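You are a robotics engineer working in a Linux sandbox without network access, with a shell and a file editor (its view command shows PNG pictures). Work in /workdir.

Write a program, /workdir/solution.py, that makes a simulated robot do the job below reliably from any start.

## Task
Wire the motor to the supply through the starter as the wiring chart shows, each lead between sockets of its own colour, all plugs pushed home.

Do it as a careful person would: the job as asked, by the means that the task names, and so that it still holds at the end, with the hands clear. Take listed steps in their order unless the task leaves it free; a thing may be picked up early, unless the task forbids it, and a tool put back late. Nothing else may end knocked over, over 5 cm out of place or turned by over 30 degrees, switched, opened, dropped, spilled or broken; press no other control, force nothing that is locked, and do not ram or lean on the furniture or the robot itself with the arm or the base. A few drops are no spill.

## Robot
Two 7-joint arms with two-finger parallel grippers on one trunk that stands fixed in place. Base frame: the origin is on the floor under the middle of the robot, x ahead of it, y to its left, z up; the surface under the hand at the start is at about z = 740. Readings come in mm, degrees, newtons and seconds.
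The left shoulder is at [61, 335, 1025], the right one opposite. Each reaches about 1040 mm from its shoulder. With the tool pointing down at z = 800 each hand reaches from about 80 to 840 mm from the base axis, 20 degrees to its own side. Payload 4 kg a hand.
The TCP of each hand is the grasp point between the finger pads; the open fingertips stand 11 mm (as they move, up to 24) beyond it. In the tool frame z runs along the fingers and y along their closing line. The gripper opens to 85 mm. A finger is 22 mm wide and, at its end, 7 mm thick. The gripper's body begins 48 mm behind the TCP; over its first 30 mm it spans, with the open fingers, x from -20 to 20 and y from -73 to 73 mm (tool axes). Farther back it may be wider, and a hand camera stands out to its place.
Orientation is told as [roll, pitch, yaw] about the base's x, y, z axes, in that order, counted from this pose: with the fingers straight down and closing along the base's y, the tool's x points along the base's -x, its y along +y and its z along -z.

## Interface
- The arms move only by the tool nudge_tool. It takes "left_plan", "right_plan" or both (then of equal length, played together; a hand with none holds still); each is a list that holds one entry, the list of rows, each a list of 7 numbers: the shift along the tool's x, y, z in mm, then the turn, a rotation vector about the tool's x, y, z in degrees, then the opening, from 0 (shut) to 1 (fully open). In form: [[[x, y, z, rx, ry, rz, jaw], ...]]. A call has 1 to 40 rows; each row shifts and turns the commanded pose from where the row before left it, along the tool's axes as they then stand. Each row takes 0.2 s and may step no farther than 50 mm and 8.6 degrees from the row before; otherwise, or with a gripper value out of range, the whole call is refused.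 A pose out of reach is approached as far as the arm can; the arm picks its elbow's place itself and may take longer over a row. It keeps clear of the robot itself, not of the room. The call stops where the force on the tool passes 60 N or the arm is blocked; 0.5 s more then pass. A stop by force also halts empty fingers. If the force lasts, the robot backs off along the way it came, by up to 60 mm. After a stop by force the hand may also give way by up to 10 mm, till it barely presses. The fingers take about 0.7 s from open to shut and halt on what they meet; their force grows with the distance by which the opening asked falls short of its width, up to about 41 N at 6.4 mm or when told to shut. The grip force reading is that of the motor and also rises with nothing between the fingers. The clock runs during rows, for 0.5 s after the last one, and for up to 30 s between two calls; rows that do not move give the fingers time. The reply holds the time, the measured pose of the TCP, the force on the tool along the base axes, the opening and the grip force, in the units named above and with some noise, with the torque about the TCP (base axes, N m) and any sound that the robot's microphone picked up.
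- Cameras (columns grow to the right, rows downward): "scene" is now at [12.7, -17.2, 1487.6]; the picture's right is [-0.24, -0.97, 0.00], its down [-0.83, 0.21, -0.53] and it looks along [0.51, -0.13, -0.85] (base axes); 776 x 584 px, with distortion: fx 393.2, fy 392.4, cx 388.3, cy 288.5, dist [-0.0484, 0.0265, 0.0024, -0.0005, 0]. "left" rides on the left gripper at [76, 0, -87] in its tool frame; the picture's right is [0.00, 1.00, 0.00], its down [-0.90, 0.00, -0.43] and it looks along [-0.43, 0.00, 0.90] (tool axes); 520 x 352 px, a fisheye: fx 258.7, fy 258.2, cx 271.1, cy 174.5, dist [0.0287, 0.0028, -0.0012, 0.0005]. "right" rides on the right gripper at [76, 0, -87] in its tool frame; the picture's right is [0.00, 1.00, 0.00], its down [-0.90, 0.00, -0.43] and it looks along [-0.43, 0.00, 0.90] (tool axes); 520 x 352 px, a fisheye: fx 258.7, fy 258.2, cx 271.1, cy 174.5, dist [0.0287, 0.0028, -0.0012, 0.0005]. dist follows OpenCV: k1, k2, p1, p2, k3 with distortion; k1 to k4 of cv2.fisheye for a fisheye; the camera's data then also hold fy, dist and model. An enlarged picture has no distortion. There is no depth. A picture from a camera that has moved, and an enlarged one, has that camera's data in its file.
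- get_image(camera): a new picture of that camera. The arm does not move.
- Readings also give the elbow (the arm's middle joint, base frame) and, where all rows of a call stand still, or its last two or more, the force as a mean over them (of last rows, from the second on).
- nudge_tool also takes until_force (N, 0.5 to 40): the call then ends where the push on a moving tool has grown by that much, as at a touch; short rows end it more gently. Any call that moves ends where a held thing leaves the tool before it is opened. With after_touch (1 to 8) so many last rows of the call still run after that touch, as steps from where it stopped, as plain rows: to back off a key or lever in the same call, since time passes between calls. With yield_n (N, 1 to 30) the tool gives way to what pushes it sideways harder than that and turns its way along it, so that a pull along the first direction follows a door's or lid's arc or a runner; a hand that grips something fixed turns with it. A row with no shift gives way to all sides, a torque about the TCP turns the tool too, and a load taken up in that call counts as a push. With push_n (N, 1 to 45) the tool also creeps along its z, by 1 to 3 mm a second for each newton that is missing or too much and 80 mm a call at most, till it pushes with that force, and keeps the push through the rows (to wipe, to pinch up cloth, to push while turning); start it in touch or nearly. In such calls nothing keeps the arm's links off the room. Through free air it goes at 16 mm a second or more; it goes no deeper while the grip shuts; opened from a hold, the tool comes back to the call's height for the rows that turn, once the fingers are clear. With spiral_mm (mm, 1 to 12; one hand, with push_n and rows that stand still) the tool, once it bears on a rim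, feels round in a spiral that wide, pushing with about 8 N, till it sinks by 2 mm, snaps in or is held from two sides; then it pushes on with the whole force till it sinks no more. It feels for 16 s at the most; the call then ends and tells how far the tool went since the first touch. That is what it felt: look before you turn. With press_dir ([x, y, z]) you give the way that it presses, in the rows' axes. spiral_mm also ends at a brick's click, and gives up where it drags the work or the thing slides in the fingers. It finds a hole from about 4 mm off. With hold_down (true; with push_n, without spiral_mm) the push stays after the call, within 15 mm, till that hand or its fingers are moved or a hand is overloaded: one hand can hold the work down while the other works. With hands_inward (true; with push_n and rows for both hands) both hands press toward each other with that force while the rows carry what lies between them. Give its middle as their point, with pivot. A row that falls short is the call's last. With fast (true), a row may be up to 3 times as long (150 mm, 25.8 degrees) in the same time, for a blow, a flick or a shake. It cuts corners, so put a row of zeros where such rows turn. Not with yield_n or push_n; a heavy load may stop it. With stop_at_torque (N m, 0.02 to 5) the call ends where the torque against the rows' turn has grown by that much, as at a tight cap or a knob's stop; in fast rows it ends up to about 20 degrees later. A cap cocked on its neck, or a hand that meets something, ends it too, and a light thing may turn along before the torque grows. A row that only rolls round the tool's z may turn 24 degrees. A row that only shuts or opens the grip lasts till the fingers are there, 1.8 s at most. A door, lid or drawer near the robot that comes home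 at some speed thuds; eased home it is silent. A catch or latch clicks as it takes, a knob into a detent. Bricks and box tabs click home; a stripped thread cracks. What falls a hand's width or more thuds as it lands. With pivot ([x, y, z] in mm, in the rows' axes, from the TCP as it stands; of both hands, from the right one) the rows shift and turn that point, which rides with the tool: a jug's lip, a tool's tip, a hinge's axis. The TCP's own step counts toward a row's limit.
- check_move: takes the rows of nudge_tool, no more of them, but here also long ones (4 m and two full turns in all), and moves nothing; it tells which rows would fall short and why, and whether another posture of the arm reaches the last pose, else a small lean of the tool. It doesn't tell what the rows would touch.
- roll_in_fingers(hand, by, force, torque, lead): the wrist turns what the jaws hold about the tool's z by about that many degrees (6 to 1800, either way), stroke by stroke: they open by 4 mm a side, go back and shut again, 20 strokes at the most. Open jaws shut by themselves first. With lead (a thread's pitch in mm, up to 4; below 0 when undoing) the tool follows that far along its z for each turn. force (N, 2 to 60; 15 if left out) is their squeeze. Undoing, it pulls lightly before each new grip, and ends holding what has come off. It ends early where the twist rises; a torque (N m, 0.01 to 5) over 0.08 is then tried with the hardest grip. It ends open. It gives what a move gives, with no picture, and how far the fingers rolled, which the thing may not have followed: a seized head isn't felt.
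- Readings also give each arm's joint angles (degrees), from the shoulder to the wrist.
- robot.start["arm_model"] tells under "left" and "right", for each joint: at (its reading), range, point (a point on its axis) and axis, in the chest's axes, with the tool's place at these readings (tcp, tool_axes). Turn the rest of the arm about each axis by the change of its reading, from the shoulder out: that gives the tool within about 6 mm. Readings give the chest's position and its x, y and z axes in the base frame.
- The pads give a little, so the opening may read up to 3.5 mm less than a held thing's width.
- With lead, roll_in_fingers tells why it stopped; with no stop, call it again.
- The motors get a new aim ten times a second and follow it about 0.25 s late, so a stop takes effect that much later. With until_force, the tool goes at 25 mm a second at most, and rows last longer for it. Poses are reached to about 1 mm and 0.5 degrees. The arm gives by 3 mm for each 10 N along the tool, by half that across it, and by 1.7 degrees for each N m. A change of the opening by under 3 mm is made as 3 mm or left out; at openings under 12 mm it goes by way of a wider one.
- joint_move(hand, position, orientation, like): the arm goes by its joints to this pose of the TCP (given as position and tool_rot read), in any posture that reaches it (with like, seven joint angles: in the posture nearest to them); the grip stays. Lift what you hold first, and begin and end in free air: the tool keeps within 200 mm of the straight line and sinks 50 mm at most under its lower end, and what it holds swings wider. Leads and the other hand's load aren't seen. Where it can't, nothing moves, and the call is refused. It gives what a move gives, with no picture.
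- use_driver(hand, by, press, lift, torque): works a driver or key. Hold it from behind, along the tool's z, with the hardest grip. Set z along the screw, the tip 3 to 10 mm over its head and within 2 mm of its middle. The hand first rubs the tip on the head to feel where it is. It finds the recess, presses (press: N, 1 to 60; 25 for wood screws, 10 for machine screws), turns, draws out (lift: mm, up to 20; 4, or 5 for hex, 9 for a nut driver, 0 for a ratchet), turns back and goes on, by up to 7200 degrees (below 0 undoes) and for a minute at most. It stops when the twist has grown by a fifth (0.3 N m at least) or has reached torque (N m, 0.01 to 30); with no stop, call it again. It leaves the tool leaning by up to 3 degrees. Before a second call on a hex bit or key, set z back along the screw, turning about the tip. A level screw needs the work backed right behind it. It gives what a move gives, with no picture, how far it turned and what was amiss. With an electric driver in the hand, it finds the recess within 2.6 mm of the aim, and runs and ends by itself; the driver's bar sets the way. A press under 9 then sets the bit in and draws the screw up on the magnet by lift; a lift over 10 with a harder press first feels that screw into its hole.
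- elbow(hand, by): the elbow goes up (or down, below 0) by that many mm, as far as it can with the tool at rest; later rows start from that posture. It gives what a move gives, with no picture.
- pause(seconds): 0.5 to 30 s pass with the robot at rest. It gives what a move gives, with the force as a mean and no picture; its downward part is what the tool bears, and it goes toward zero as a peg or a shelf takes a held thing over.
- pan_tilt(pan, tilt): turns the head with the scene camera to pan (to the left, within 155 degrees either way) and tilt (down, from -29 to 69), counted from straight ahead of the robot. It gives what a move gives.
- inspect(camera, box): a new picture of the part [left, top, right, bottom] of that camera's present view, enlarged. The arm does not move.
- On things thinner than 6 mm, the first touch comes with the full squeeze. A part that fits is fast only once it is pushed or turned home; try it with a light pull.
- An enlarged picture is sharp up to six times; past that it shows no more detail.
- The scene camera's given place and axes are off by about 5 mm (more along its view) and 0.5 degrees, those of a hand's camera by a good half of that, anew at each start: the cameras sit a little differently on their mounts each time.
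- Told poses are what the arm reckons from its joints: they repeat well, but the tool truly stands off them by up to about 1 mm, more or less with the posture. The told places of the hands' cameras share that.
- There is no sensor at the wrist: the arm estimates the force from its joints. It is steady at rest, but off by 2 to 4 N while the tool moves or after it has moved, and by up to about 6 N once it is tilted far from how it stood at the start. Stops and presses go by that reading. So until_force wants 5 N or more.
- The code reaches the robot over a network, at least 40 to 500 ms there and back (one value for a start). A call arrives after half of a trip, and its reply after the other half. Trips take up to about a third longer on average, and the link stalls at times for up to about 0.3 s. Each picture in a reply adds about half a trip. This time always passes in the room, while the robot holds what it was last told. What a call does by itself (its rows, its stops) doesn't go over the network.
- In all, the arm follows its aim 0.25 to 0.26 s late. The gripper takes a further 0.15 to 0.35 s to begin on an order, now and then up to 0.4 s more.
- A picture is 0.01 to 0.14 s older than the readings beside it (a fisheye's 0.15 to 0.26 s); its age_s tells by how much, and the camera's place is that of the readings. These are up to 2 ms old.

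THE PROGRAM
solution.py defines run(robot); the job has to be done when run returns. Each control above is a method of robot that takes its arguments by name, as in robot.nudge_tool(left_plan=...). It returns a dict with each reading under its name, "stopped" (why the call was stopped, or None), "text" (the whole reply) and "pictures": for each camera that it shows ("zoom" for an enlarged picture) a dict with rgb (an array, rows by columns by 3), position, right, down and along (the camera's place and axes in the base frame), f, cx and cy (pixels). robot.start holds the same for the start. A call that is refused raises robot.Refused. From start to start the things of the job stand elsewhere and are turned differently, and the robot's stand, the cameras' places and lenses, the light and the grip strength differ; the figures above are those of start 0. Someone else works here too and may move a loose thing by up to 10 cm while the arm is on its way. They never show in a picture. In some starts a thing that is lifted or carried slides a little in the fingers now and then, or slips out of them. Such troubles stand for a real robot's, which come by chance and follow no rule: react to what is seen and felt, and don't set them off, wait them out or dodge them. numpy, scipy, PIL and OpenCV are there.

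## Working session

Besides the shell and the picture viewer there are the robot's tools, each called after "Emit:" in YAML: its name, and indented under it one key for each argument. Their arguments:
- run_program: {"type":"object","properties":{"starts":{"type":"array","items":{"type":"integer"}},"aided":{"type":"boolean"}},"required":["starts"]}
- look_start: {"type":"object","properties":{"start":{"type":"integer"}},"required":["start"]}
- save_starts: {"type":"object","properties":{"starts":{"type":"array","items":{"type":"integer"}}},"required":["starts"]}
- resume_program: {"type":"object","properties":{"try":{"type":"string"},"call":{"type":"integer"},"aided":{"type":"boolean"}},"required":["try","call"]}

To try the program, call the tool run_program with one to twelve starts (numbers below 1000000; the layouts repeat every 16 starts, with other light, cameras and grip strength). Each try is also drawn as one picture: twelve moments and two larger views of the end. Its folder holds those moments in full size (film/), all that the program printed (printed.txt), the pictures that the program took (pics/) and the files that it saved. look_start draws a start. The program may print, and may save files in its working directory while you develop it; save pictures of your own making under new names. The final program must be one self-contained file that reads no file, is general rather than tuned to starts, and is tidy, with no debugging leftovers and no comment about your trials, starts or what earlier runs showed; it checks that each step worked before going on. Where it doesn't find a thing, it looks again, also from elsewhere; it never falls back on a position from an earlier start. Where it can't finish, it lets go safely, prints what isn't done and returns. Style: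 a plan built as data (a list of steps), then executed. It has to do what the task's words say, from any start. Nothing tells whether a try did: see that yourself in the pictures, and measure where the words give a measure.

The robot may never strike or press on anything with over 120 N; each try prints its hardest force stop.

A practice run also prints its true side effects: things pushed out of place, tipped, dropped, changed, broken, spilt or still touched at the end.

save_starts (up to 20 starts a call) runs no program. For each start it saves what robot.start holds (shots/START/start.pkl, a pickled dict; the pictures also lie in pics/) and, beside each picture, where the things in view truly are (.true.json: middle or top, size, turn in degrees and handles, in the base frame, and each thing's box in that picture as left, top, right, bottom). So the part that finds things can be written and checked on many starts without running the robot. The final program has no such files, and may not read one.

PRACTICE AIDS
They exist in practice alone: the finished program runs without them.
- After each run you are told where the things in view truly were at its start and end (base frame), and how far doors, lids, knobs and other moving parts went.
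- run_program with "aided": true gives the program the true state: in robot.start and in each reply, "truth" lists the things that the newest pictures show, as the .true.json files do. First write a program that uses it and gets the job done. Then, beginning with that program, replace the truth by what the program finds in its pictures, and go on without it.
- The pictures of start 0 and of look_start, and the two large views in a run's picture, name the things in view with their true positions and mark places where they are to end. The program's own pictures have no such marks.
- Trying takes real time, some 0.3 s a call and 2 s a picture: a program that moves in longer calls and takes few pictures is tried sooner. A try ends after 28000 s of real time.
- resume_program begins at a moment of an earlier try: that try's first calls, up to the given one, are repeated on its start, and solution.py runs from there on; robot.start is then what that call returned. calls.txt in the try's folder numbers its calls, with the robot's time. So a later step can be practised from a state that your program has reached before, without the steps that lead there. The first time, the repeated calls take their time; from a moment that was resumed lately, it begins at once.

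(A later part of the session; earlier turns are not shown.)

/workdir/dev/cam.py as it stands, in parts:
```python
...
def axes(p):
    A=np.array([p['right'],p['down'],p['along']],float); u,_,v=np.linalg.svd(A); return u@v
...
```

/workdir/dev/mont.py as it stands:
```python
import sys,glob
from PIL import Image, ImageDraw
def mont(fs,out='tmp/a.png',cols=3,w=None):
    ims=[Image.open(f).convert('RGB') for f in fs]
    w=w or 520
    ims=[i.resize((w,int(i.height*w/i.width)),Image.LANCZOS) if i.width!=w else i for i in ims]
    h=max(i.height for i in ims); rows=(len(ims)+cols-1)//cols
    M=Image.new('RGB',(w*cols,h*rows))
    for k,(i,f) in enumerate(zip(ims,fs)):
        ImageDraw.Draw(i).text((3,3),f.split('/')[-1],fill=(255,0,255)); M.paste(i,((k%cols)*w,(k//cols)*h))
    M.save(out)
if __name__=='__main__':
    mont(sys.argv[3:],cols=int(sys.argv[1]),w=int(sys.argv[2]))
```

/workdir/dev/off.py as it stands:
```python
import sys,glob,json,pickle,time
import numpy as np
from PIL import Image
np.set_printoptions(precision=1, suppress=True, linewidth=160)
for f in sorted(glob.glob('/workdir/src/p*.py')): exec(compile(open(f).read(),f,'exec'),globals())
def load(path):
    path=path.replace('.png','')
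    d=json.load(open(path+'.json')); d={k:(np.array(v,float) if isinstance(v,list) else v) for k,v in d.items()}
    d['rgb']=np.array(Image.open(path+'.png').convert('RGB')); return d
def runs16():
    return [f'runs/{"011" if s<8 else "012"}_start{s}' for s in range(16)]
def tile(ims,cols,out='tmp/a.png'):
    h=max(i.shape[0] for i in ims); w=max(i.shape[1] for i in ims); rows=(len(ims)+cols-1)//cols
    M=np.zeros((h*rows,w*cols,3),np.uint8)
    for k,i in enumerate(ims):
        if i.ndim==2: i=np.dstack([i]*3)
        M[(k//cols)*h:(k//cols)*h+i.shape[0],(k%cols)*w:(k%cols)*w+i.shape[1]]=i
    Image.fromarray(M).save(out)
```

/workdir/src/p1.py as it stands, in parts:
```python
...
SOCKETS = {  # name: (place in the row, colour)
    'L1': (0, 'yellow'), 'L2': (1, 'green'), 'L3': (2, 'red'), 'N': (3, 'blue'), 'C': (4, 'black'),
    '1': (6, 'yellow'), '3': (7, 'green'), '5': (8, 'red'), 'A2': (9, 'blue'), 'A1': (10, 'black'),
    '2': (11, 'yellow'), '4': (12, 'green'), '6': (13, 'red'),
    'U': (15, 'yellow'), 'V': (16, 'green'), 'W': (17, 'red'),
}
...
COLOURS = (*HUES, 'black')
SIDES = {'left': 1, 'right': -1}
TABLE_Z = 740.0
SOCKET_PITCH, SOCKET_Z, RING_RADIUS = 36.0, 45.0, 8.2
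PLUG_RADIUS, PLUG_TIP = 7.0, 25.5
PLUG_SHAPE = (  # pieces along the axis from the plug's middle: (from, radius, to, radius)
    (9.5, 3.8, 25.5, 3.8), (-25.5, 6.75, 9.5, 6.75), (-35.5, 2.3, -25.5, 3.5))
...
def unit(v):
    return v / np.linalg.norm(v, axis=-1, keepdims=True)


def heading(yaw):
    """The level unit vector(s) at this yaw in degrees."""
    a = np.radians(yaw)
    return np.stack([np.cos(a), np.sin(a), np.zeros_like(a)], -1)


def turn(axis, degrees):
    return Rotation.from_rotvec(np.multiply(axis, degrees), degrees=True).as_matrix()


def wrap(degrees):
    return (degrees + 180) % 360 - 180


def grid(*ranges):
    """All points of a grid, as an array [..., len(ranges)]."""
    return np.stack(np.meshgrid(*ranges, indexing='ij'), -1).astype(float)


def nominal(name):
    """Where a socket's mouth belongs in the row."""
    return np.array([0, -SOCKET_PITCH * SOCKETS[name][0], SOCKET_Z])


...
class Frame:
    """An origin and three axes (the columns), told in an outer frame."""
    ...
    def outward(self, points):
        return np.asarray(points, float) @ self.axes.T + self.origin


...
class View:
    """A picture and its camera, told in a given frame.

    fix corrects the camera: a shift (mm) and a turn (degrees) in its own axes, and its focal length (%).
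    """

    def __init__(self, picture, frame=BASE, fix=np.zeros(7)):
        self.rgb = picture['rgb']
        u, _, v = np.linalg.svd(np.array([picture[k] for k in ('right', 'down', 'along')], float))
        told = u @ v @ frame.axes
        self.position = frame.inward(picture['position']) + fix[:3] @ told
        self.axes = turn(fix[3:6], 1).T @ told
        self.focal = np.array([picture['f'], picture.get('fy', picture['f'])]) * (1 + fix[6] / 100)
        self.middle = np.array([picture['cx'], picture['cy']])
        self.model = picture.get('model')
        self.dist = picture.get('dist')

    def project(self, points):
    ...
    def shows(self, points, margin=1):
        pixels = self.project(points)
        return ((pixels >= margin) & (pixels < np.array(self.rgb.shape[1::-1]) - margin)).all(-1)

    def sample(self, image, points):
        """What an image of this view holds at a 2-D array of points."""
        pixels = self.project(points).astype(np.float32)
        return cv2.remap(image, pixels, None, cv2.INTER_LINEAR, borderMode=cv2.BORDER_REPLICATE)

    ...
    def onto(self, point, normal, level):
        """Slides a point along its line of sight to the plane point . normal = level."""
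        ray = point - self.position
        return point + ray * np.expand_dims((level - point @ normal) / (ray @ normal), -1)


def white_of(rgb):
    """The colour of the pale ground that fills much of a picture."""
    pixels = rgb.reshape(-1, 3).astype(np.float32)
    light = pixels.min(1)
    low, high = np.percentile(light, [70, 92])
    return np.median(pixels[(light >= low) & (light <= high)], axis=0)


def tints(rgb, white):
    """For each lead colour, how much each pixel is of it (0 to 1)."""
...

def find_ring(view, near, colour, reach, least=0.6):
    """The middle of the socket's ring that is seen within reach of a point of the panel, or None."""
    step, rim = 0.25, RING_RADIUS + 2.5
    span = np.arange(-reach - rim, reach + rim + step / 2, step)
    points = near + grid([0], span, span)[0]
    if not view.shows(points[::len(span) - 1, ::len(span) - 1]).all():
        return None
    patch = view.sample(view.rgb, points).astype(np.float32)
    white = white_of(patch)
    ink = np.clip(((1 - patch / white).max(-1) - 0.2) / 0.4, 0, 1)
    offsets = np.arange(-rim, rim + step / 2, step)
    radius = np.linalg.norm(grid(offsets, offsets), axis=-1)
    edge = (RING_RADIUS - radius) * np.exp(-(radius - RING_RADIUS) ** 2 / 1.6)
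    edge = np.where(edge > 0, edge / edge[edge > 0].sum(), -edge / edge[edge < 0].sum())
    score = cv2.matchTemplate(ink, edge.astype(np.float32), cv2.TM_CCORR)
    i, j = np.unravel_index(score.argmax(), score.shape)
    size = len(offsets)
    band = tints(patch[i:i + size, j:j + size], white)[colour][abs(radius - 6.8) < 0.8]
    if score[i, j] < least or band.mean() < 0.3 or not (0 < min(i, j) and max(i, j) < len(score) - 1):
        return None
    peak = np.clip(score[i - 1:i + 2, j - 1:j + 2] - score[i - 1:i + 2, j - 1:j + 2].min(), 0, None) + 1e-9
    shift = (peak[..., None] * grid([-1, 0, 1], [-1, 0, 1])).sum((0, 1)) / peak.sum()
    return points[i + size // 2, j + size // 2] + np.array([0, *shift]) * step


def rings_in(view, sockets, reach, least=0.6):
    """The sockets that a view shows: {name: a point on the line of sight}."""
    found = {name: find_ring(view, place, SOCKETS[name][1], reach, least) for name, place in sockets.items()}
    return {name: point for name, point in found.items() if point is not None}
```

```bash
cd /workdir; cat > tmp/t3.py <<'E'
exec(open('dev/off.py').read())
for s in (0,9,13,14):
    d=pickle.load(open(f'runs/015_start{s}/calib.pkl','rb')) if glob.glob(f'runs/015_start{s}/calib.pkl') else pickle.load(open(glob.glob(f'runs/015_start{s}/**/calib.pkl',recursive=True)[0],'rb'))
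    bench=Frame(*d['bench']); nom={n:nominal(n) for n in SOCKETS}
    for side in SIDES:
        t=time.time(); obs=[]
        for p in d[side]:
            v=View(p,bench); f=rings_in(v,{n:q for n,q in nom.items() if np.linalg.norm(q-v.position)<330},17,0.45)
            obs.append((p,list(f),v.project(np.array(list(f.values()))) if f else np.zeros((0,2))))
        print(s,side,[len(o[1]) for o in obs],'%.1fs'%(time.time()-t))
        for wf in (100,1):
            def res(x):
                row=Frame(x[7:10],turn(Z,x[10])); r=[]
                for p,names,uv in obs:
                    if names: r.append((View(p,bench,x[:7]).project(row.outward([nom[n] for n in names]))-uv).ravel())
                return np.r_[np.concatenate(r)/0.5,x[:3]/3,x[3:6]/0.4,x[6]*wf]
            o=least_squares(res,np.zeros(11),loss='soft_l1')
            r=o.fun[:-7]*.5
            with np.printoptions(precision=2): print('   fix',o.x[:7],'row',bench.outward(o.x[7:10]),o.x[10].round(2),'rms',np.sqrt((r**2).mean()).round(2),abs(r).max().round(1))
        k=0
        for p,names,uv in obs:
            e=r[k:k+2*len(names)].reshape(-1,2);k+=2*len(names)
            if s==0 and names: print('      ',names,e.mean(0),e.std(0))
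E
python3 tmp/t3.py; python3 dev/mont.py 3 520 runs/015_start0/pics/0[0-9][0-9]_left.png
```

```text
0 left [8, 5, 9, 5, 8, 10] 0.5s
   fix [ 1.35  0.05 -3.67 -0.1   0.1   0.   -0.  ] row [563.9  151.46 740.14] 0.73 rms 0.2 0.7
   fix [ 1.25  0.03 -3.31 -0.11  0.13  0.01 -0.15] row [563.89 151.47 740.13] 0.73 rms 0.2 0.7
       ['L1', 'L2', 'L3', 'N', 'C', '1', '5', 'A2'] [ 0.2 -0.1] [0.1 0.1]
       ['L1', 'L2', 'L3', 'N', 'C'] [ 0.2 -0.1] [0.1 0. ]
       ['L1', 'L2', 'L3', 'N', 'C', '1', '3', '5', 'A2'] [0. 0.] [0.1 0.1]
       ['L2', 'L3', 'N', 'C', '1'] [ 0.  -0.1] [0.1 0. ]
       ['L2', 'L3', 'N', 'C', '1', '3', '5', 'A2'] [-0.4  0.1] [0.2 0.2]
       ['L1', 'L2', 'L3', 'N', 'C', '1', '3', '5', 'A2', 'A1'] [-0.1  0.1] [0.1 0.1]
0 right [4, 3, 5, 3, 4, 4] 0.5s
   fix [ 2.2   0.88 -6.24 -0.07  0.44  0.13 -0.  ] row [564.38 151.65 740.29] 0.48 rms 0.21 0.7
   fix [ 2.06  0.91 -5.3  -0.07  0.48  0.14 -0.41] row [564.44 151.67 740.29] 0.47 rms 0.21 0.7
       ['6', 'U', 'V', 'W'] [ 0.2 -0.2] [0.  0.1]
       ['U', 'V', 'W'] [0. 0.] [0.  0.1]
       ['2', '4', '6', 'U', 'V'] [ 0.1 -0.1] [0.1 0.1]
       ['U', 'V', 'W'] [-0.1  0.2] [0.4 0.2]
       ['6', 'U', 'V', 'W'] [-0.2  0.1] [0.1 0.1]
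       ['6', 'U', 'V', 'W'] [-0.1  0.1] [0.1 0.2]
9 left [9, 5, 9, 6, 9, 10] 0.5s
   fix [-1.85 -1.56 -5.05 -0.4   0.53 -0.07  0.  ] row [563.76 251.1  738.67] -0.68 rms 0.47 1.3
   fix [-1.19 -1.41 -7.96 -0.39  0.34 -0.07  1.13] row [563.96 250.95 738.72] -0.7 rms 0.45 1.3
9 right [9, 5, 7, 8, 9, 9] 0.5s
   fix [ 0.57 -1.05 -2.61 -0.28  0.08  0.07 -0.  ] row [562.06 252.58 739.61] -0.71 rms 0.35 1.5
   fix [ 0.6  -1.06 -2.52 -0.28  0.07  0.07 -0.04] row [562.04 252.57 739.61] -0.71 rms 0.35 1.5
13 left [6, 5, 8, 4, 7, 7] 0.4s
   fix [-0.05 -0.44 -1.53 -0.19  0.11  0.08 -0.  ] row [713.71 301.42 739.49] 0.44 rms 0.16 0.4
   fix [-0.05 -0.46 -0.99 -0.19  0.12  0.08 -0.22] row [713.69 301.42 739.49] 0.43 rms 0.16 0.4
13 right [0, 0, 6, 6, 9, 9] 0.4s
   fix [ 3.68 -0.34  0.35  0.08 -0.07 -0.24  0.  ] row [714.49 301.83 739.74] 0.41 rms 0.14 0.4
   fix [ 3.66 -0.33  0.19  0.09 -0.06 -0.24  0.06] row [714.53 301.84 739.74] 0.4 rms 0.14 0.4
14 left [9, 5, 8, 6, 8, 9] 0.4s
   fix [ 3.14  1.1  -1.01 -0.09  0.3   0.19 -0.  ] row [715.47 151.44 740.02] 0.12 rms 0.21 0.6
   fix [ 2.88  1.06 -0.18 -0.1   0.37  0.19 -0.34] row [715.43 151.47 740.02] 0.12 rms 0.21 0.6
14 right [9, 6, 8, 7, 9, 9] 0.4s
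   fix [ 1.89 -1.01 -2.57 -0.25  0.14 -0.   -0.  ] row [715.29 151.22 740.16] 0.34 rms 0.23 0.6
   fix [ 2.11 -1.08 -1.33 -0.26  0.09 -0.   -0.5 ] row [715.2  151.2  740.17] 0.34 rms 0.23 0.6
```

View /workdir/tmp/a.png

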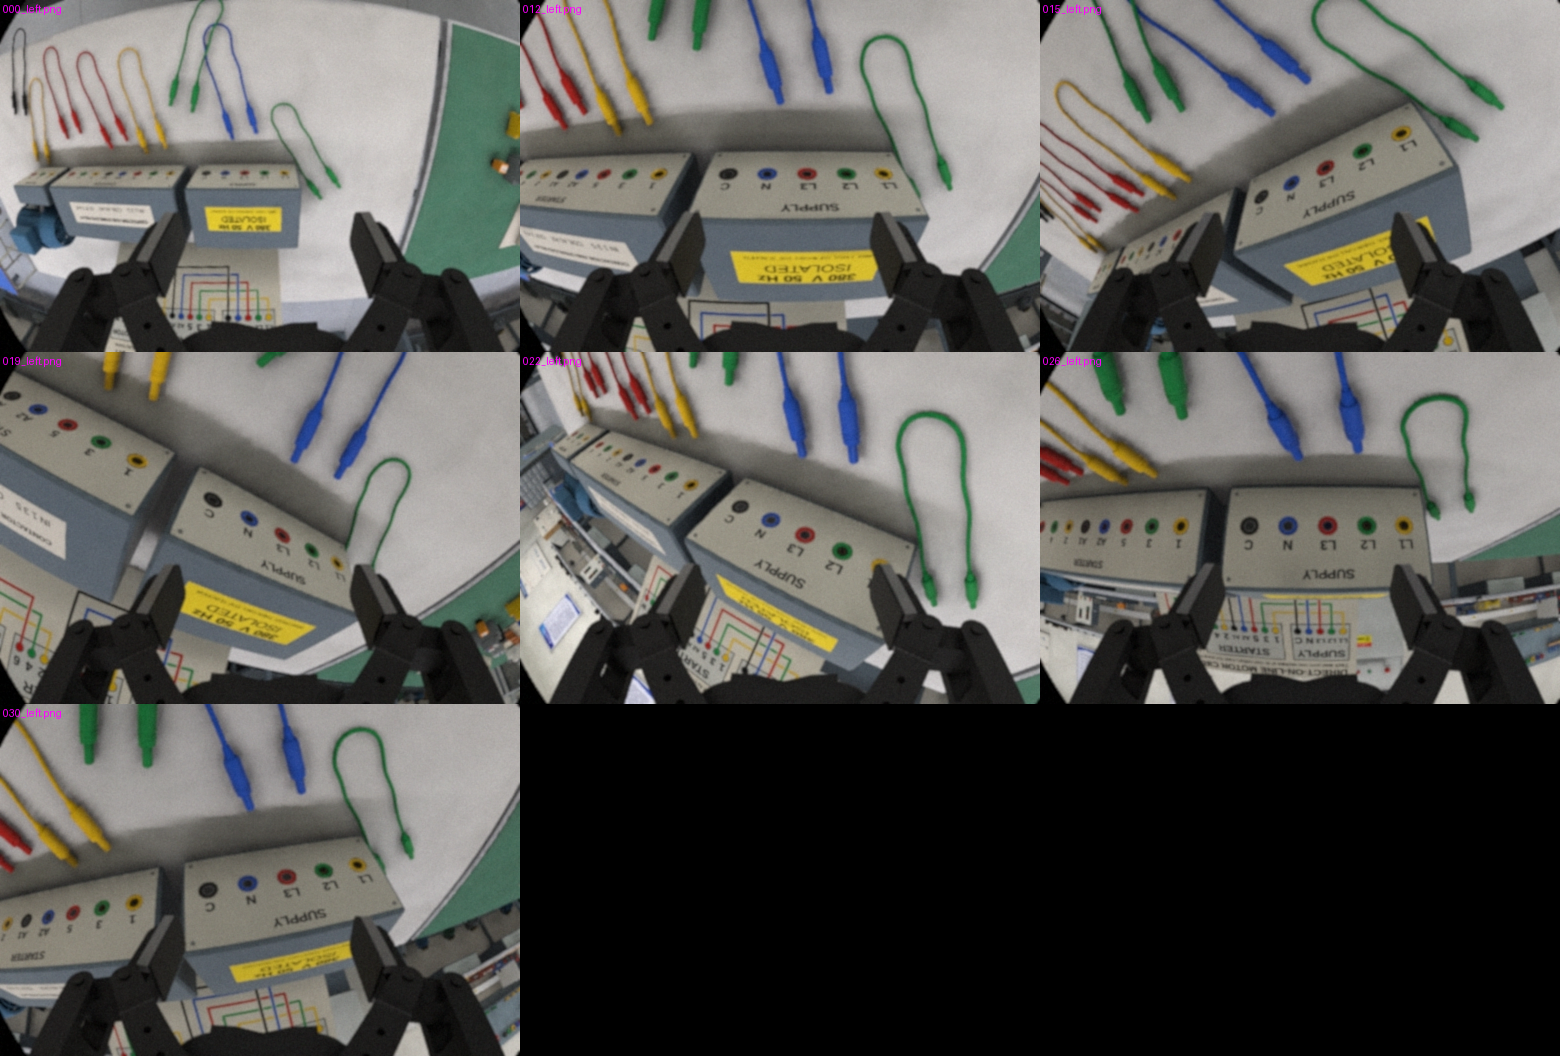

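```bash
cd /workdir; python3 - <<'E'
s=open('src/p1.py').read()
i=s.index("def find_ring("); j=s.index("def rings_in(")
s=s[:i]+'''def find_ring(view, near, colour, reach, least=0.45):
    """The middle of the socket's ring that is seen within reach of a point of the panel, or None."""
    step, rim = 0.25, RING_RADIUS + 2.5
    span = np.arange(-reach - rim, reach + rim + step / 2, step)
    points = near + grid([0], span, span)[0]
    patch = view.sample(view.rgb, points).astype(np.float32)
    white = white_of(patch)
    ink = np.clip(((1 - patch / white).max(-1) - 0.2) / 0.4, 0, 1)
    offsets = np.arange(-rim, rim + step / 2, step)
    radius = np.linalg.norm(grid(offsets, offsets), axis=-1).astype(np.float32)
    edge = (RING_RADIUS - radius) * np.exp(-(radius - RING_RADIUS) ** 2 / 1.6)
    edge = np.where(edge > 0, edge / edge[edge > 0].sum(), -edge / edge[edge < 0].sum())
    band = (abs(radius - 6.8) < 0.8).astype(np.float32)
    score = cv2.matchTemplate(ink, edge, cv2.TM_CCORR)
    coloured = cv2.matchTemplate(tints(patch, white)[colour], band / band.sum(), cv2.TM_CCORR) > 0.3
    i, j = np.unravel_index((score * coloured).argmax(), score.shape)
    if score[i, j] < least or min(i, j) == 0 or max(i, j) == len(score) - 1:
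        return None
    peak = score[i - 1:i + 2, j - 1:j + 2]
    peak = peak - peak.min() + 1e-9
    shift = (peak[..., None] * grid([-1, 0, 1], [-1, 0, 1])).sum((0, 1)) / peak.sum()
    middle = points[i + len(offsets) // 2, j + len(offsets) // 2] + np.array([0, *shift]) * step
    return middle if view.shows(middle, 15) else None


'''+s[j:].replace("least=0.6","least=0.45")
open('src/p1.py','w').write(s)
E
cat > tmp/t3.py <<'E'
exec(open('dev/off.py').read())
for s in (0,9,13,14):
    d=pickle.load(open(glob.glob(f'runs/015_start{s}/**/calib.pkl',recursive=True)[0],'rb'))
    bench=Frame(*d['bench']); nom={n:nominal(n) for n in SOCKETS}; N=list(SOCKETS)
    for side in SIDES:
        t=time.time(); obs=[]
        for p in d[side]:
            v=View(p,bench); f=rings_in(v,{n:q for n,q in nom.items() if np.linalg.norm(q-v.position)<330},24)
            obs.append((p,list(f),v.project(np.array(list(f.values()))) if f else np.zeros((0,2))))
        print(s,side,[len(o[1]) for o in obs],'%.1fs'%(time.time()-t))
        def res(x):
            row=Frame(x[7:10],turn(Z,x[10])); r=[]; off=x[11:].reshape(-1,3)
            for p,names,uv in obs:
                if names: r.append((View(p,bench,x[:7]).project(row.outward([nom[n]+off[N.index(n)] for n in names]))-uv).ravel())
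            return np.r_[np.concatenate(r)/0.5,x[:3]/3,x[3:6]/0.4,x[6]*10,x[11:]/5,off.mean(0)*10]
        o=least_squares(res,np.zeros(11+48),loss='soft_l1')
        r=o.fun[:-7-51]*.5; x=o.x
        seen=[n for n in N if sum(n in ob[1] for ob in obs)>2]
        P=bench.outward(Frame(x[7:10],turn(Z,x[10])).outward([nom[n]+x[11:].reshape(-1,3)[N.index(n)] for n in seen]))-[nom[n] for n in seen]
        print('   fix',o.x[:7],'rms',np.sqrt((r**2).mean()).round(2),abs(r).max().round(1),seen); print(P.T)
E
python3 tmp/t3.py
```

```text
0 left [8, 5, 9, 5, 8, 9] 1.0s
   fix [ 1.5 -0.  -2.  -0.1  0.1 -0.2 -0. ] rms 0.18 0.6 ['L1', 'L2', 'L3', 'N', 'C', '1', '3', '5', 'A2']
[[563.7 564.  564.2 564.3 564.5 565.  565.1 565.2 565.4]
 [150.7 151.2 151.3 151.6 151.8 152.4 152.8 153.1 153.5]
 [739.9 739.8 739.9 740.2 740.3 740.6 740.7 741.  741.2]]
0 right [8, 5, 9, 8, 8, 8] 1.0s
   fix [ 2.3 -0.2 -2.7 -0.3  0.4 -0.1  0. ] rms 0.16 0.6 ['A2', 'A1', '2', '4', '6', 'U', 'V', 'W']
[[564.1 564.  564.  564.  564.  564.2 564.  564.4]
 [149.1 149.7 150.2 150.6 151.2 152.2 152.9 153.2]
 [738.7 739.  739.3 739.5 739.8 740.2 740.7 740.5]]
9 left [9, 5, 10, 6, 9, 10] 1.1s
   fix [-1.6 -1.2 -2.4 -0.3  0.5 -0.   0. ] rms 0.47 1.4 ['L1', 'L2', 'L3', 'N', 'C', '1', '3', '5', 'A2']
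[[564.3 564.  563.9 564.1 564.2 564.9 564.9 565.6 565.7]
 [250.3 250.3 250.7 251.2 251.6 252.5 252.8 253.  253.3]
 [738.1 738.5 738.8 738.7 738.9 738.6 738.7 738.3 738.4]]
9 right [9, 5, 8, 8, 9, 9] 1.1s
   fix [ 1.1 -1.1 -0.8 -0.3 -0.1 -0.2  0. ] rms 0.29 1.0 ['5', 'A2', 'A1', '2', '4', '6', 'U', 'V', 'W']
[[563.4 563.4 563.8 564.2 564.3 564.3 564.8 564.7 565.8]
 [250.9 251.2 251.7 251.7 252.  252.2 252.9 253.2 252.9]
 [738.3 738.5 738.6 739.1 739.1 739.5 740.2 740.3 739.1]]
13 left [8, 5, 10, 5, 9, 10] 0.9s
   fix [-0.3 -0.1 -1.  -0.1  0.2  0.   0. ] rms 0.15 0.5 ['L1', 'L2', 'L3', 'N', 'C', '1', '3', '5', 'A2']
[[713.6 713.6 713.6 713.5 713.5 713.7 713.5 713.6 713.5]
 [301.2 301.4 301.4 301.5 301.5 301.6 301.8 302.  302.2]
 [739.4 739.4 739.5 739.6 739.6 739.5 739.7 739.7 739.7]]
13 right [9, 6, 9, 6, 9, 10] 0.9s
   fix [ 3.6 -1.2  0.1 -0.   0.1 -0.1  0. ] rms 0.17 0.5 ['5', 'A2', 'A1', '2', '4', '6', 'U', 'V', 'W']
[[714.4 714.2 714.  713.9 713.8 713.7 713.6 713.5 713.5]
 [303.  302.9 302.6 302.5 302.4 302.4 302.3 302.3 302.2]
 [739.9 739.8 739.8 739.7 739.7 739.6 739.4 739.3 739. ]]
14 left [8, 5, 10, 6, 8, 9] 0.9s
   fix [ 2.2  1.1 -0.9 -0.1  0.5  0.3 -0. ] rms 0.18 0.5 ['L2', 'L3', 'N', 'C', '1', '3', '5', 'A2']
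[[715.2 714.9 714.6 714.4 714.2 713.7 713.6 713.3]
 [151.5 151.4 151.4 151.4 151.5 151.8 152.  152.2]
 [740.1 740.2 740.1 740.  739.7 739.8 739.8 739.6]]
14 right [9, 6, 9, 7, 9, 10] 0.9s
   fix [ 0.5 -0.9 -0.9 -0.2  0.5  0.4 -0. ] rms 0.16 0.5 ['5', 'A2', 'A1', '2', '4', '6', 'U', 'V', 'W']
[[714.9 714.7 714.6 714.3 714.3 713.9 713.6 713.2 713.1]
 [150.  150.2 150.4 150.5 150.6 150.8 151.3 151.7 152.2]
 [741.9 741.5 741.2 740.9 740.5 740.3 739.7 739.6 739.3]]/workdir/src/p1.py:187: RuntimeWarning: divide by zero encountered in divide
  ink = np.clip(((1 - patch / white).max(-1) - 0.2) / 0.4, 0, 1)
/workdir/src/p1.py:187: RuntimeWarning: invalid value encountered in divide
  ink = np.clip(((1 - patch / white).max(-1) - 0.2) / 0.4, 0, 1)
/workdir/src/p1.py:146: RuntimeWarning: divide by zero encountered in divide
  hsv = cv2.cvtColor((rgb / white).astype(np.float32), cv2.COLOR_RGB2HSV)
/workdir/src/p1.py:146: RuntimeWarning: invalid value encountered in divide
  hsv = cv2.cvtColor((rgb / white).astype(np.float32), cv2.COLOR_RGB2HSV)
```

```bash
cd /workdir; python3 - <<'E'
s=open('src/p1.py').read()
s=s.replace("return np.median(pixels[(light >= low) & (light <= high)], axis=0)","return np.maximum(np.median(pixels[(light >= low) & (light <= high)], axis=0), 1)")
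s=s.replace("a shift (mm) and a turn (degrees) in its own axes, and its focal length (%).","a shift (mm) and a turn (degrees) in its own axes.").replace("fix corrects the camera:","fix corrects the camera's mount:")
s=s.replace("fix=np.zeros(7)","fix=np.zeros(6)").replace("fix[3:6]","fix[3:]").replace(" * (1 + fix[6] / 100)","")
i=s.index("def rings_in(")
s=s[:i]+'''def sight_rings(picture, bench, fix, within):
    """The sockets near enough that a picture shows: (picture, their places, their pixels)."""
    view = View(picture, bench, fix)
    places, pixels = [], []
    for name, (_, colour) in SOCKETS.items():
        place = nominal(name)
        if np.linalg.norm(place - view.position) < within and view.shows(place):
            ring = find_ring(view, place, colour, 22)
            if ring is not None:
                places.append(place)
                pixels.append(view.project(ring))
    return picture, np.reshape(places, (-1, 3)), np.reshape(pixels, (-1, 2))


def adjust(bench, sightings):
    """The bench frame and the cameras' fixes that best explain {camera: [sighting, ...]}."""
    spreads = {camera: [5, 5, 12, 0.5, 0.5, 0.5] if camera == 'scene' else [3, 3, 4, 0.3, 0.3, 0.3]
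               for camera in sightings}

    def unpack(x):
        return (Frame(bench.outward(x[:3]), bench.axes @ turn(Z, x[3])),
                dict(zip(sightings, x[4:].reshape(-1, 6))))

    def misfit(x):
        frame, fixes = unpack(x)
        terms = [[(frame.origin[2] - TABLE_Z) / 3]]
        for camera, seen in sightings.items():
            terms.append(fixes[camera] / spreads[camera])
            terms += [(View(picture, frame, fixes[camera]).project(places) - pixels).ravel() / 0.6
                      for picture, places, pixels in seen]
        return np.concatenate(terms)

    return unpack(least_squares(misfit, np.zeros(4 + 6 * len(sightings)), loss='soft_l1').x)
'''
open('src/p1.py','w').write(s)
s=open('src/p3.py').read().replace("np.zeros(7)","np.zeros(6)"); open('src/p3.py','w').write(s)
E
cat > tmp/t3.py <<'E'
exec(open('dev/off.py').read())
for s in (0,9,13,14):
    d=pickle.load(open(glob.glob(f'runs/015_start{s}/**/calib.pkl',recursive=True)[0],'rb'))
    bench=Frame(*d['bench']); S={}
    for cam in ('scene','left','right'):
        t=time.time()
        S[cam]=[sight_rings(p,bench,np.zeros(6),2000 if cam=='scene' else 330) for p in d[cam][cam=='scene':]]
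        bench,fx=adjust(bench,S)
        rms={c:np.sqrt(np.mean(np.concatenate([(View(p,bench,fx[c]).project(a)-b)**2 for p,a,b in S[c]]))).round(2) for c in S}
        print(s,cam,[len(x[1]) for x in S[cam]],bench.origin,np.degrees(np.arctan2(bench.axes[1,0],bench.axes[0,0])).round(2),'%.1fs'%(time.time()-t))
    for c in S: print('    ',c,fx[c],rms[c])
E
python3 tmp/t3.py
```

```text
0 scene [5, 15, 3] [567.2 150.9 739.4] -0.09 0.4s
0 left [8, 5, 9, 5, 8, 9] [564.1 151.4 740. ] 0.18 1.0s
0 right [10, 6, 9, 8, 9, 9] [564.2 151.3 739.7] 0.05 1.4s
     scene [  0.7  -0.5 -12.1   0.1   0.5  -0.4] 0.28
     left [ 2.  -0.3 -3.3 -0.1 -0.1  0.1] 0.23
     right [ 1.1 -0.6 -5.8 -0.4  0.6  0.2] 0.29
9 scene [5, 15, 4] [564.3 253.4 739.7] 0.38 0.4s
9 left [9, 5, 10, 6, 9, 10] [564.3 251.2 738.6] 0.23 1.0s
9 right [9, 5, 8, 7, 9, 9] [564.5 252.  739.3] 0.03 1.1s
     scene [-1.2 -0.1 -5.3 -0.  -0.3  0.6] 0.6
     left [-0.2 -1.1 -5.3 -0.4  0.3  0.1] 0.56
     right [ 0.6 -0.7 -2.2 -0.2 -0.   0.2] 0.42
13 scene [5, 15, 3] [713.2 291.3 739.4] -0.65 0.4s
13 left [9, 6, 10, 6, 9, 10] [713.8 301.5 739.5] -0.06 1.0s
13 right [9, 6, 9, 6, 9, 10] [713.6 301.7 739.5] 0.08 1.0s
     scene [-1.9 -1.5 -6.2  0.4 -0.3 -0.7] 0.1
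     left [-0.3  0.3 -1.5 -0.   0.2 -0. ] 0.18
     right [ 2.7 -1.6  0.7 -0.2  0.1 -0.3] 0.3
14 scene [5, 14, 3] [717.2 147.2 739.5] -0.47 0.4s
14 left [8, 5, 10, 6, 9, 9] [716.2 151.5 740.5] -0.4 1.0s
14 right [9, 6, 9, 6, 9, 10] [715.9 151.2 740.3] -0.21 1.2s
     scene [-0.7 -0.7 -9.   0.2 -0.  -0.3] 0.18
     left [ 2.6  1.4 -1.4 -0.   0.4  0.1] 0.3
     right [ 1.8 -1.4 -2.5 -0.4  0.1 -0. ] 0.27
```

```bash
cd /workdir; cat > src/p2.py <<'E'


# ------------------------------------------------------------------ plugs

@dataclass
class Plug:
    """A plug that lies on the table."""
    colour: str
    middle: np.ndarray
    yaw: float
    likeness: float

    def at(self, along):
        return self.middle + along * heading(self.yaw)


def plug_probes():
    """Points that tell a plug: (along, across, weight), with weights above 0 inside it."""
    probes = []
    for stations, offsets, weight in (
            ((6, 0, -6, -12, -18, -23), (-4.8, 0, 4.8), 0.5), ((15, 19, 23), (-2, 2), 0.3),
            ((-31, -38, -44), (0,), 0.2), ((3, -4, -11, -18), (-9.5, 9.5), -0.3),
            ((19, 23), (-6.5, 6.5), -0.15), ((-36, -42), (-4.8, 4.8), -0.15), ((33, 37), (-1.5, 1.5), -0.25)):
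        share = weight / len(stations) / len(offsets)
        probes += [(along, across, share) for along in stations for across in offsets]
    return np.array(probes).T


PROBES = plug_probes()


def likeness(view, tint, poses):
    """How much a tint looks like a lying plug (1 at best) at each of the poses (x, y, yaw)."""
    along, across, weights = PROBES
    scores = []
    for part in np.array_split(poses, len(poses) // 8000 + 1):
        middles, axes = np.c_[part[:, :2], np.full(len(part), PLUG_RADIUS)], heading(part[:, 2])
        sides = unit(np.cross(axes, middles - view.position))
        points = middles[:, None] + along[:, None] * axes[:, None] + across[:, None] * sides[:, None]
        scores.append(view.sample(tint, points) @ weights)
    return np.concatenate(scores)


def match_plug(view, tint, colour, poses):
    """The best plug at or near the given poses."""
    for step in (1.0, 0.4):
        best = poses[likeness(view, tint, poses).argmax()]
        poses = best + step * grid(range(-3, 4), range(-3, 4), range(-6, 7, 2)).reshape(-1, 3)
    scores = likeness(view, tint, poses)
    x, y, yaw = np.average(poses, axis=0, weights=np.exp((scores - scores.max()) * 200))
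    return Plug(colour, np.array([x, y, PLUG_RADIUS]), wrap(yaw), float(scores.max()))


def outline(view, points, shape):
    """A mask of the convex solid with these corners."""
    mask = np.zeros(shape[:2], np.uint8)
    hull = cv2.convexHull(np.round(view.project(points).reshape(-1, 2) * 16).astype(np.int32))
    return cv2.fillConvexPoly(mask, hull, 1, shift=4) > 0


def plug_pieces(middle, axis, margin=0.0):
    """The rims of each piece of a plug."""
    side = unit(np.cross(axis, Z + 0.01 * Y))
    circle = heading(np.arange(0, 360, 15))[:, :2] @ [side, np.cross(axis, side)]
    return [np.r_[middle + start * axis + (first + margin) * circle, middle + end * axis + (last + margin) * circle]
            for start, first, end, last in PLUG_SHAPE]


BOXES = ((-1, 135, -640, 28, 100), (60, 400, -720, -480, 190))  # (x, x, y, y, top): the boxes, the motor
MAP_X, MAP_Y = np.arange(260, -400, -1.0), np.arange(360, -1000, -1.0)


class Survey:
    """A map of the table at a millimetre a pixel, with the loose plugs on it."""

    def __init__(self, views, filled):
        points = grid(MAP_X, MAP_Y, [0])[:, :, 0]
        total, weights = 0, 1e-6
        for view in views:
            weight = cv2.distanceTransform(np.uint8(view.shows(points, 2)), cv2.DIST_L1, 3).clip(0, 500) ** 2
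            patch = view.sample(view.rgb, points).astype(np.float32)
            front = (weight > 0) & (points[..., 0] > -260) & (points[..., 0] < -40) & (abs(points[..., 1] + 320) < 560)
            total, weights = total + weight[..., None] * patch / white_of(patch[front]), weights + weight
        self.rgb = total / weights[..., None]
        x, y, height = views[0].position
        self.view = View({'rgb': self.rgb, 'position': (x, y, height), 'right': -Y, 'down': -X, 'along': -Z,
                          'f': height, 'cx': MAP_Y[0] - y, 'cy': MAP_X[0] - x})
        self.points = points
        self.near, self.right, self.left = self.edges()
        self.table = (points[..., 0] > self.near) & (points[..., 1] > self.right) & (points[..., 1] < self.left)
        self.hidden = np.zeros_like(self.table)
        for x0, x1, y0, y1, top in BOXES:
            self.hidden |= outline(self.view, grid([x0, x1], [y0, y1], [0, top]), self.rgb.shape)
        self.hidden |= (points[..., 0] > 100) & (points[..., 1] < 60) & (points[..., 1] > -720)
        self.tints = tints(self.rgb, 1)
        for tint in self.tints.values():
            tint[self.hidden | (points[..., 1] > self.left)] = 0
        self.tints['black'][~self.table] = 0
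        self.plugs = [plug for colour in COLOURS for plug in self.find_plugs(colour, filled)]

    def edges(self):
        """Where the table ends: the x of its near edge, the y of its right and left edges."""
        def drop(profile, places):
            profile = cv2.GaussianBlur(profile[:, None], (0, 0), 1.5)[:, 0]
            return float(places[:-6][np.argmax(profile[:-6] - profile[6:] > 0.13)])
        light = self.rgb.min(-1)
        across = np.percentile(light[MAP_X < -200][:, abs(MAP_Y + 320) < 450], 70, axis=1)
        along = np.percentile(light[abs(MAP_X + 80) < 140], 70, axis=0)
        return (drop(across, MAP_X[MAP_X < -200]), drop(along[MAP_Y < -760], MAP_Y[MAP_Y < -760]),
                drop(along[MAP_Y > 100][::-1], MAP_Y[MAP_Y > 100][::-1]))

    def find_plugs(self, colour, filled):
        tint = self.tints[colour].copy()
        for name in filled:
            for piece in plug_pieces(nominal(name) - 13 * X, X, 3):
                tint[outline(self.view, piece, tint.shape)] = 0
        thick = (cv2.blur(tint, (11, 11)) > 0.62) & self.table
        places = self.view.onto(self.points[::2, ::2][thick[::2, ::2]], Z, PLUG_RADIUS)[:, :2]
        yaws = np.arange(0, 360, 10.0)
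        poses = np.c_[np.repeat(places, len(yaws), 0), np.tile(yaws, len(places))]
        if not len(poses):
            return []
        scores, plugs = likeness(self.view, tint, poses), []
        while scores.max() > 0.4:
            plug = match_plug(self.view, tint, colour, poses[[scores.argmax()]])
            scores[scores.argmax()] = 0
            if plug.likeness > 0.55 and all(np.linalg.norm(plug.at(-8) - p.at(-8)) > 11 for p in plugs):
                plugs.append(plug)
            offset = (poses[:, :2] - 8 * heading(poses[:, 2])[:, :2] - plug.at(-8)[:2]) @ turn(Z, plug.yaw)[:2, :2]
            scores[(abs(offset) < (30, 9)).all(1)] = 0
        return plugs
E
cat >> dev/off.py <<'E'
def draw(sv,scale=.5,extra=None):
    im=(sv.rgb*200).clip(0,255).astype(np.uint8)
    im[sv.hidden|~sv.table]=im[sv.hidden|~sv.table]*.6
    for p in sv.plugs:
        a,b=[tuple(int(v) for v in sv.view.project(p.at(k))) for k in (-25,45)]
        cv2.arrowedLine(im,a,b,(255,0,255),2,tipLength=.15); cv2.putText(im,'%d'%(p.likeness*100),(b[0]-14,b[1]-4),0,.7,(0,0,0),2)
    return cv2.resize(im,None,fx=scale,fy=scale,interpolation=cv2.INTER_AREA)
E
cat > tmp/t4.py <<'E'
exec(open('dev/off.py').read())
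B=pickle.load(open('tmp/benches.pkl','rb')); ims=[]; out=[]
for s,d in enumerate(runs16()):
    P=[load(f) for f in sorted(glob.glob(d+'/pics/*.png'))[3:]]
    bench=Frame(*B[s])
    bench,fx=adjust(bench,{'scene':[sight_rings(p,bench,np.zeros(6),2000) for p in P[1:]]})
    out.append((bench.origin,bench.axes,fx['scene']))
    t=time.time(); sv=Survey([View(p,bench,fx['scene']) for p in P[1:]],[]); t=time.time()-t
    print(s,'%.1fs'%t,sv.near,sv.right,sv.left,len(sv.plugs),np.round([min(p.likeness for p in sv.plugs)],2).tolist())
    ims.append(draw(sv,.58))
pickle.dump(out,open('tmp/benches2.pkl','wb'))
tile(ims[:8],2); tile(ims[8:],2,'tmp/b.png')
E
python3 tmp/t4.py
```

```text
0 0.7s -302.0 -920.0 298.0 16 [0.77]
1 1.0s -301.0 -761.0 303.0 20 [0.62]
2 0.8s -302.0 -761.0 298.0 19 [0.56]
3 1.3s -302.0 -761.0 306.0 23 [0.56]
4 0.7s -302.0 -761.0 298.0 18 [0.57]
5 0.7s -302.0 -761.0 296.0 16 [0.75]
6 1.2s -302.0 -761.0 303.0 20 [0.66]
7 1.4s -303.0 -761.0 306.0 20 [0.66]
8 1.6s -301.0 -761.0 304.0 21 [0.61]
9 0.7s -303.0 -761.0 299.0 16 [0.74]
10 0.8s -302.0 -761.0 299.0 18 [0.55]
11 1.0s -301.0 -761.0 296.0 23 [0.55]
12 0.8s -302.0 -761.0 295.0 20 [0.57]
13 1.3s -302.0 -761.0 296.0 21 [0.56]
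14 2.0s -301.0 -761.0 306.0 21 [0.57]
15 0.8s -301.0 -922.0 305.0 16 [0.7]
```

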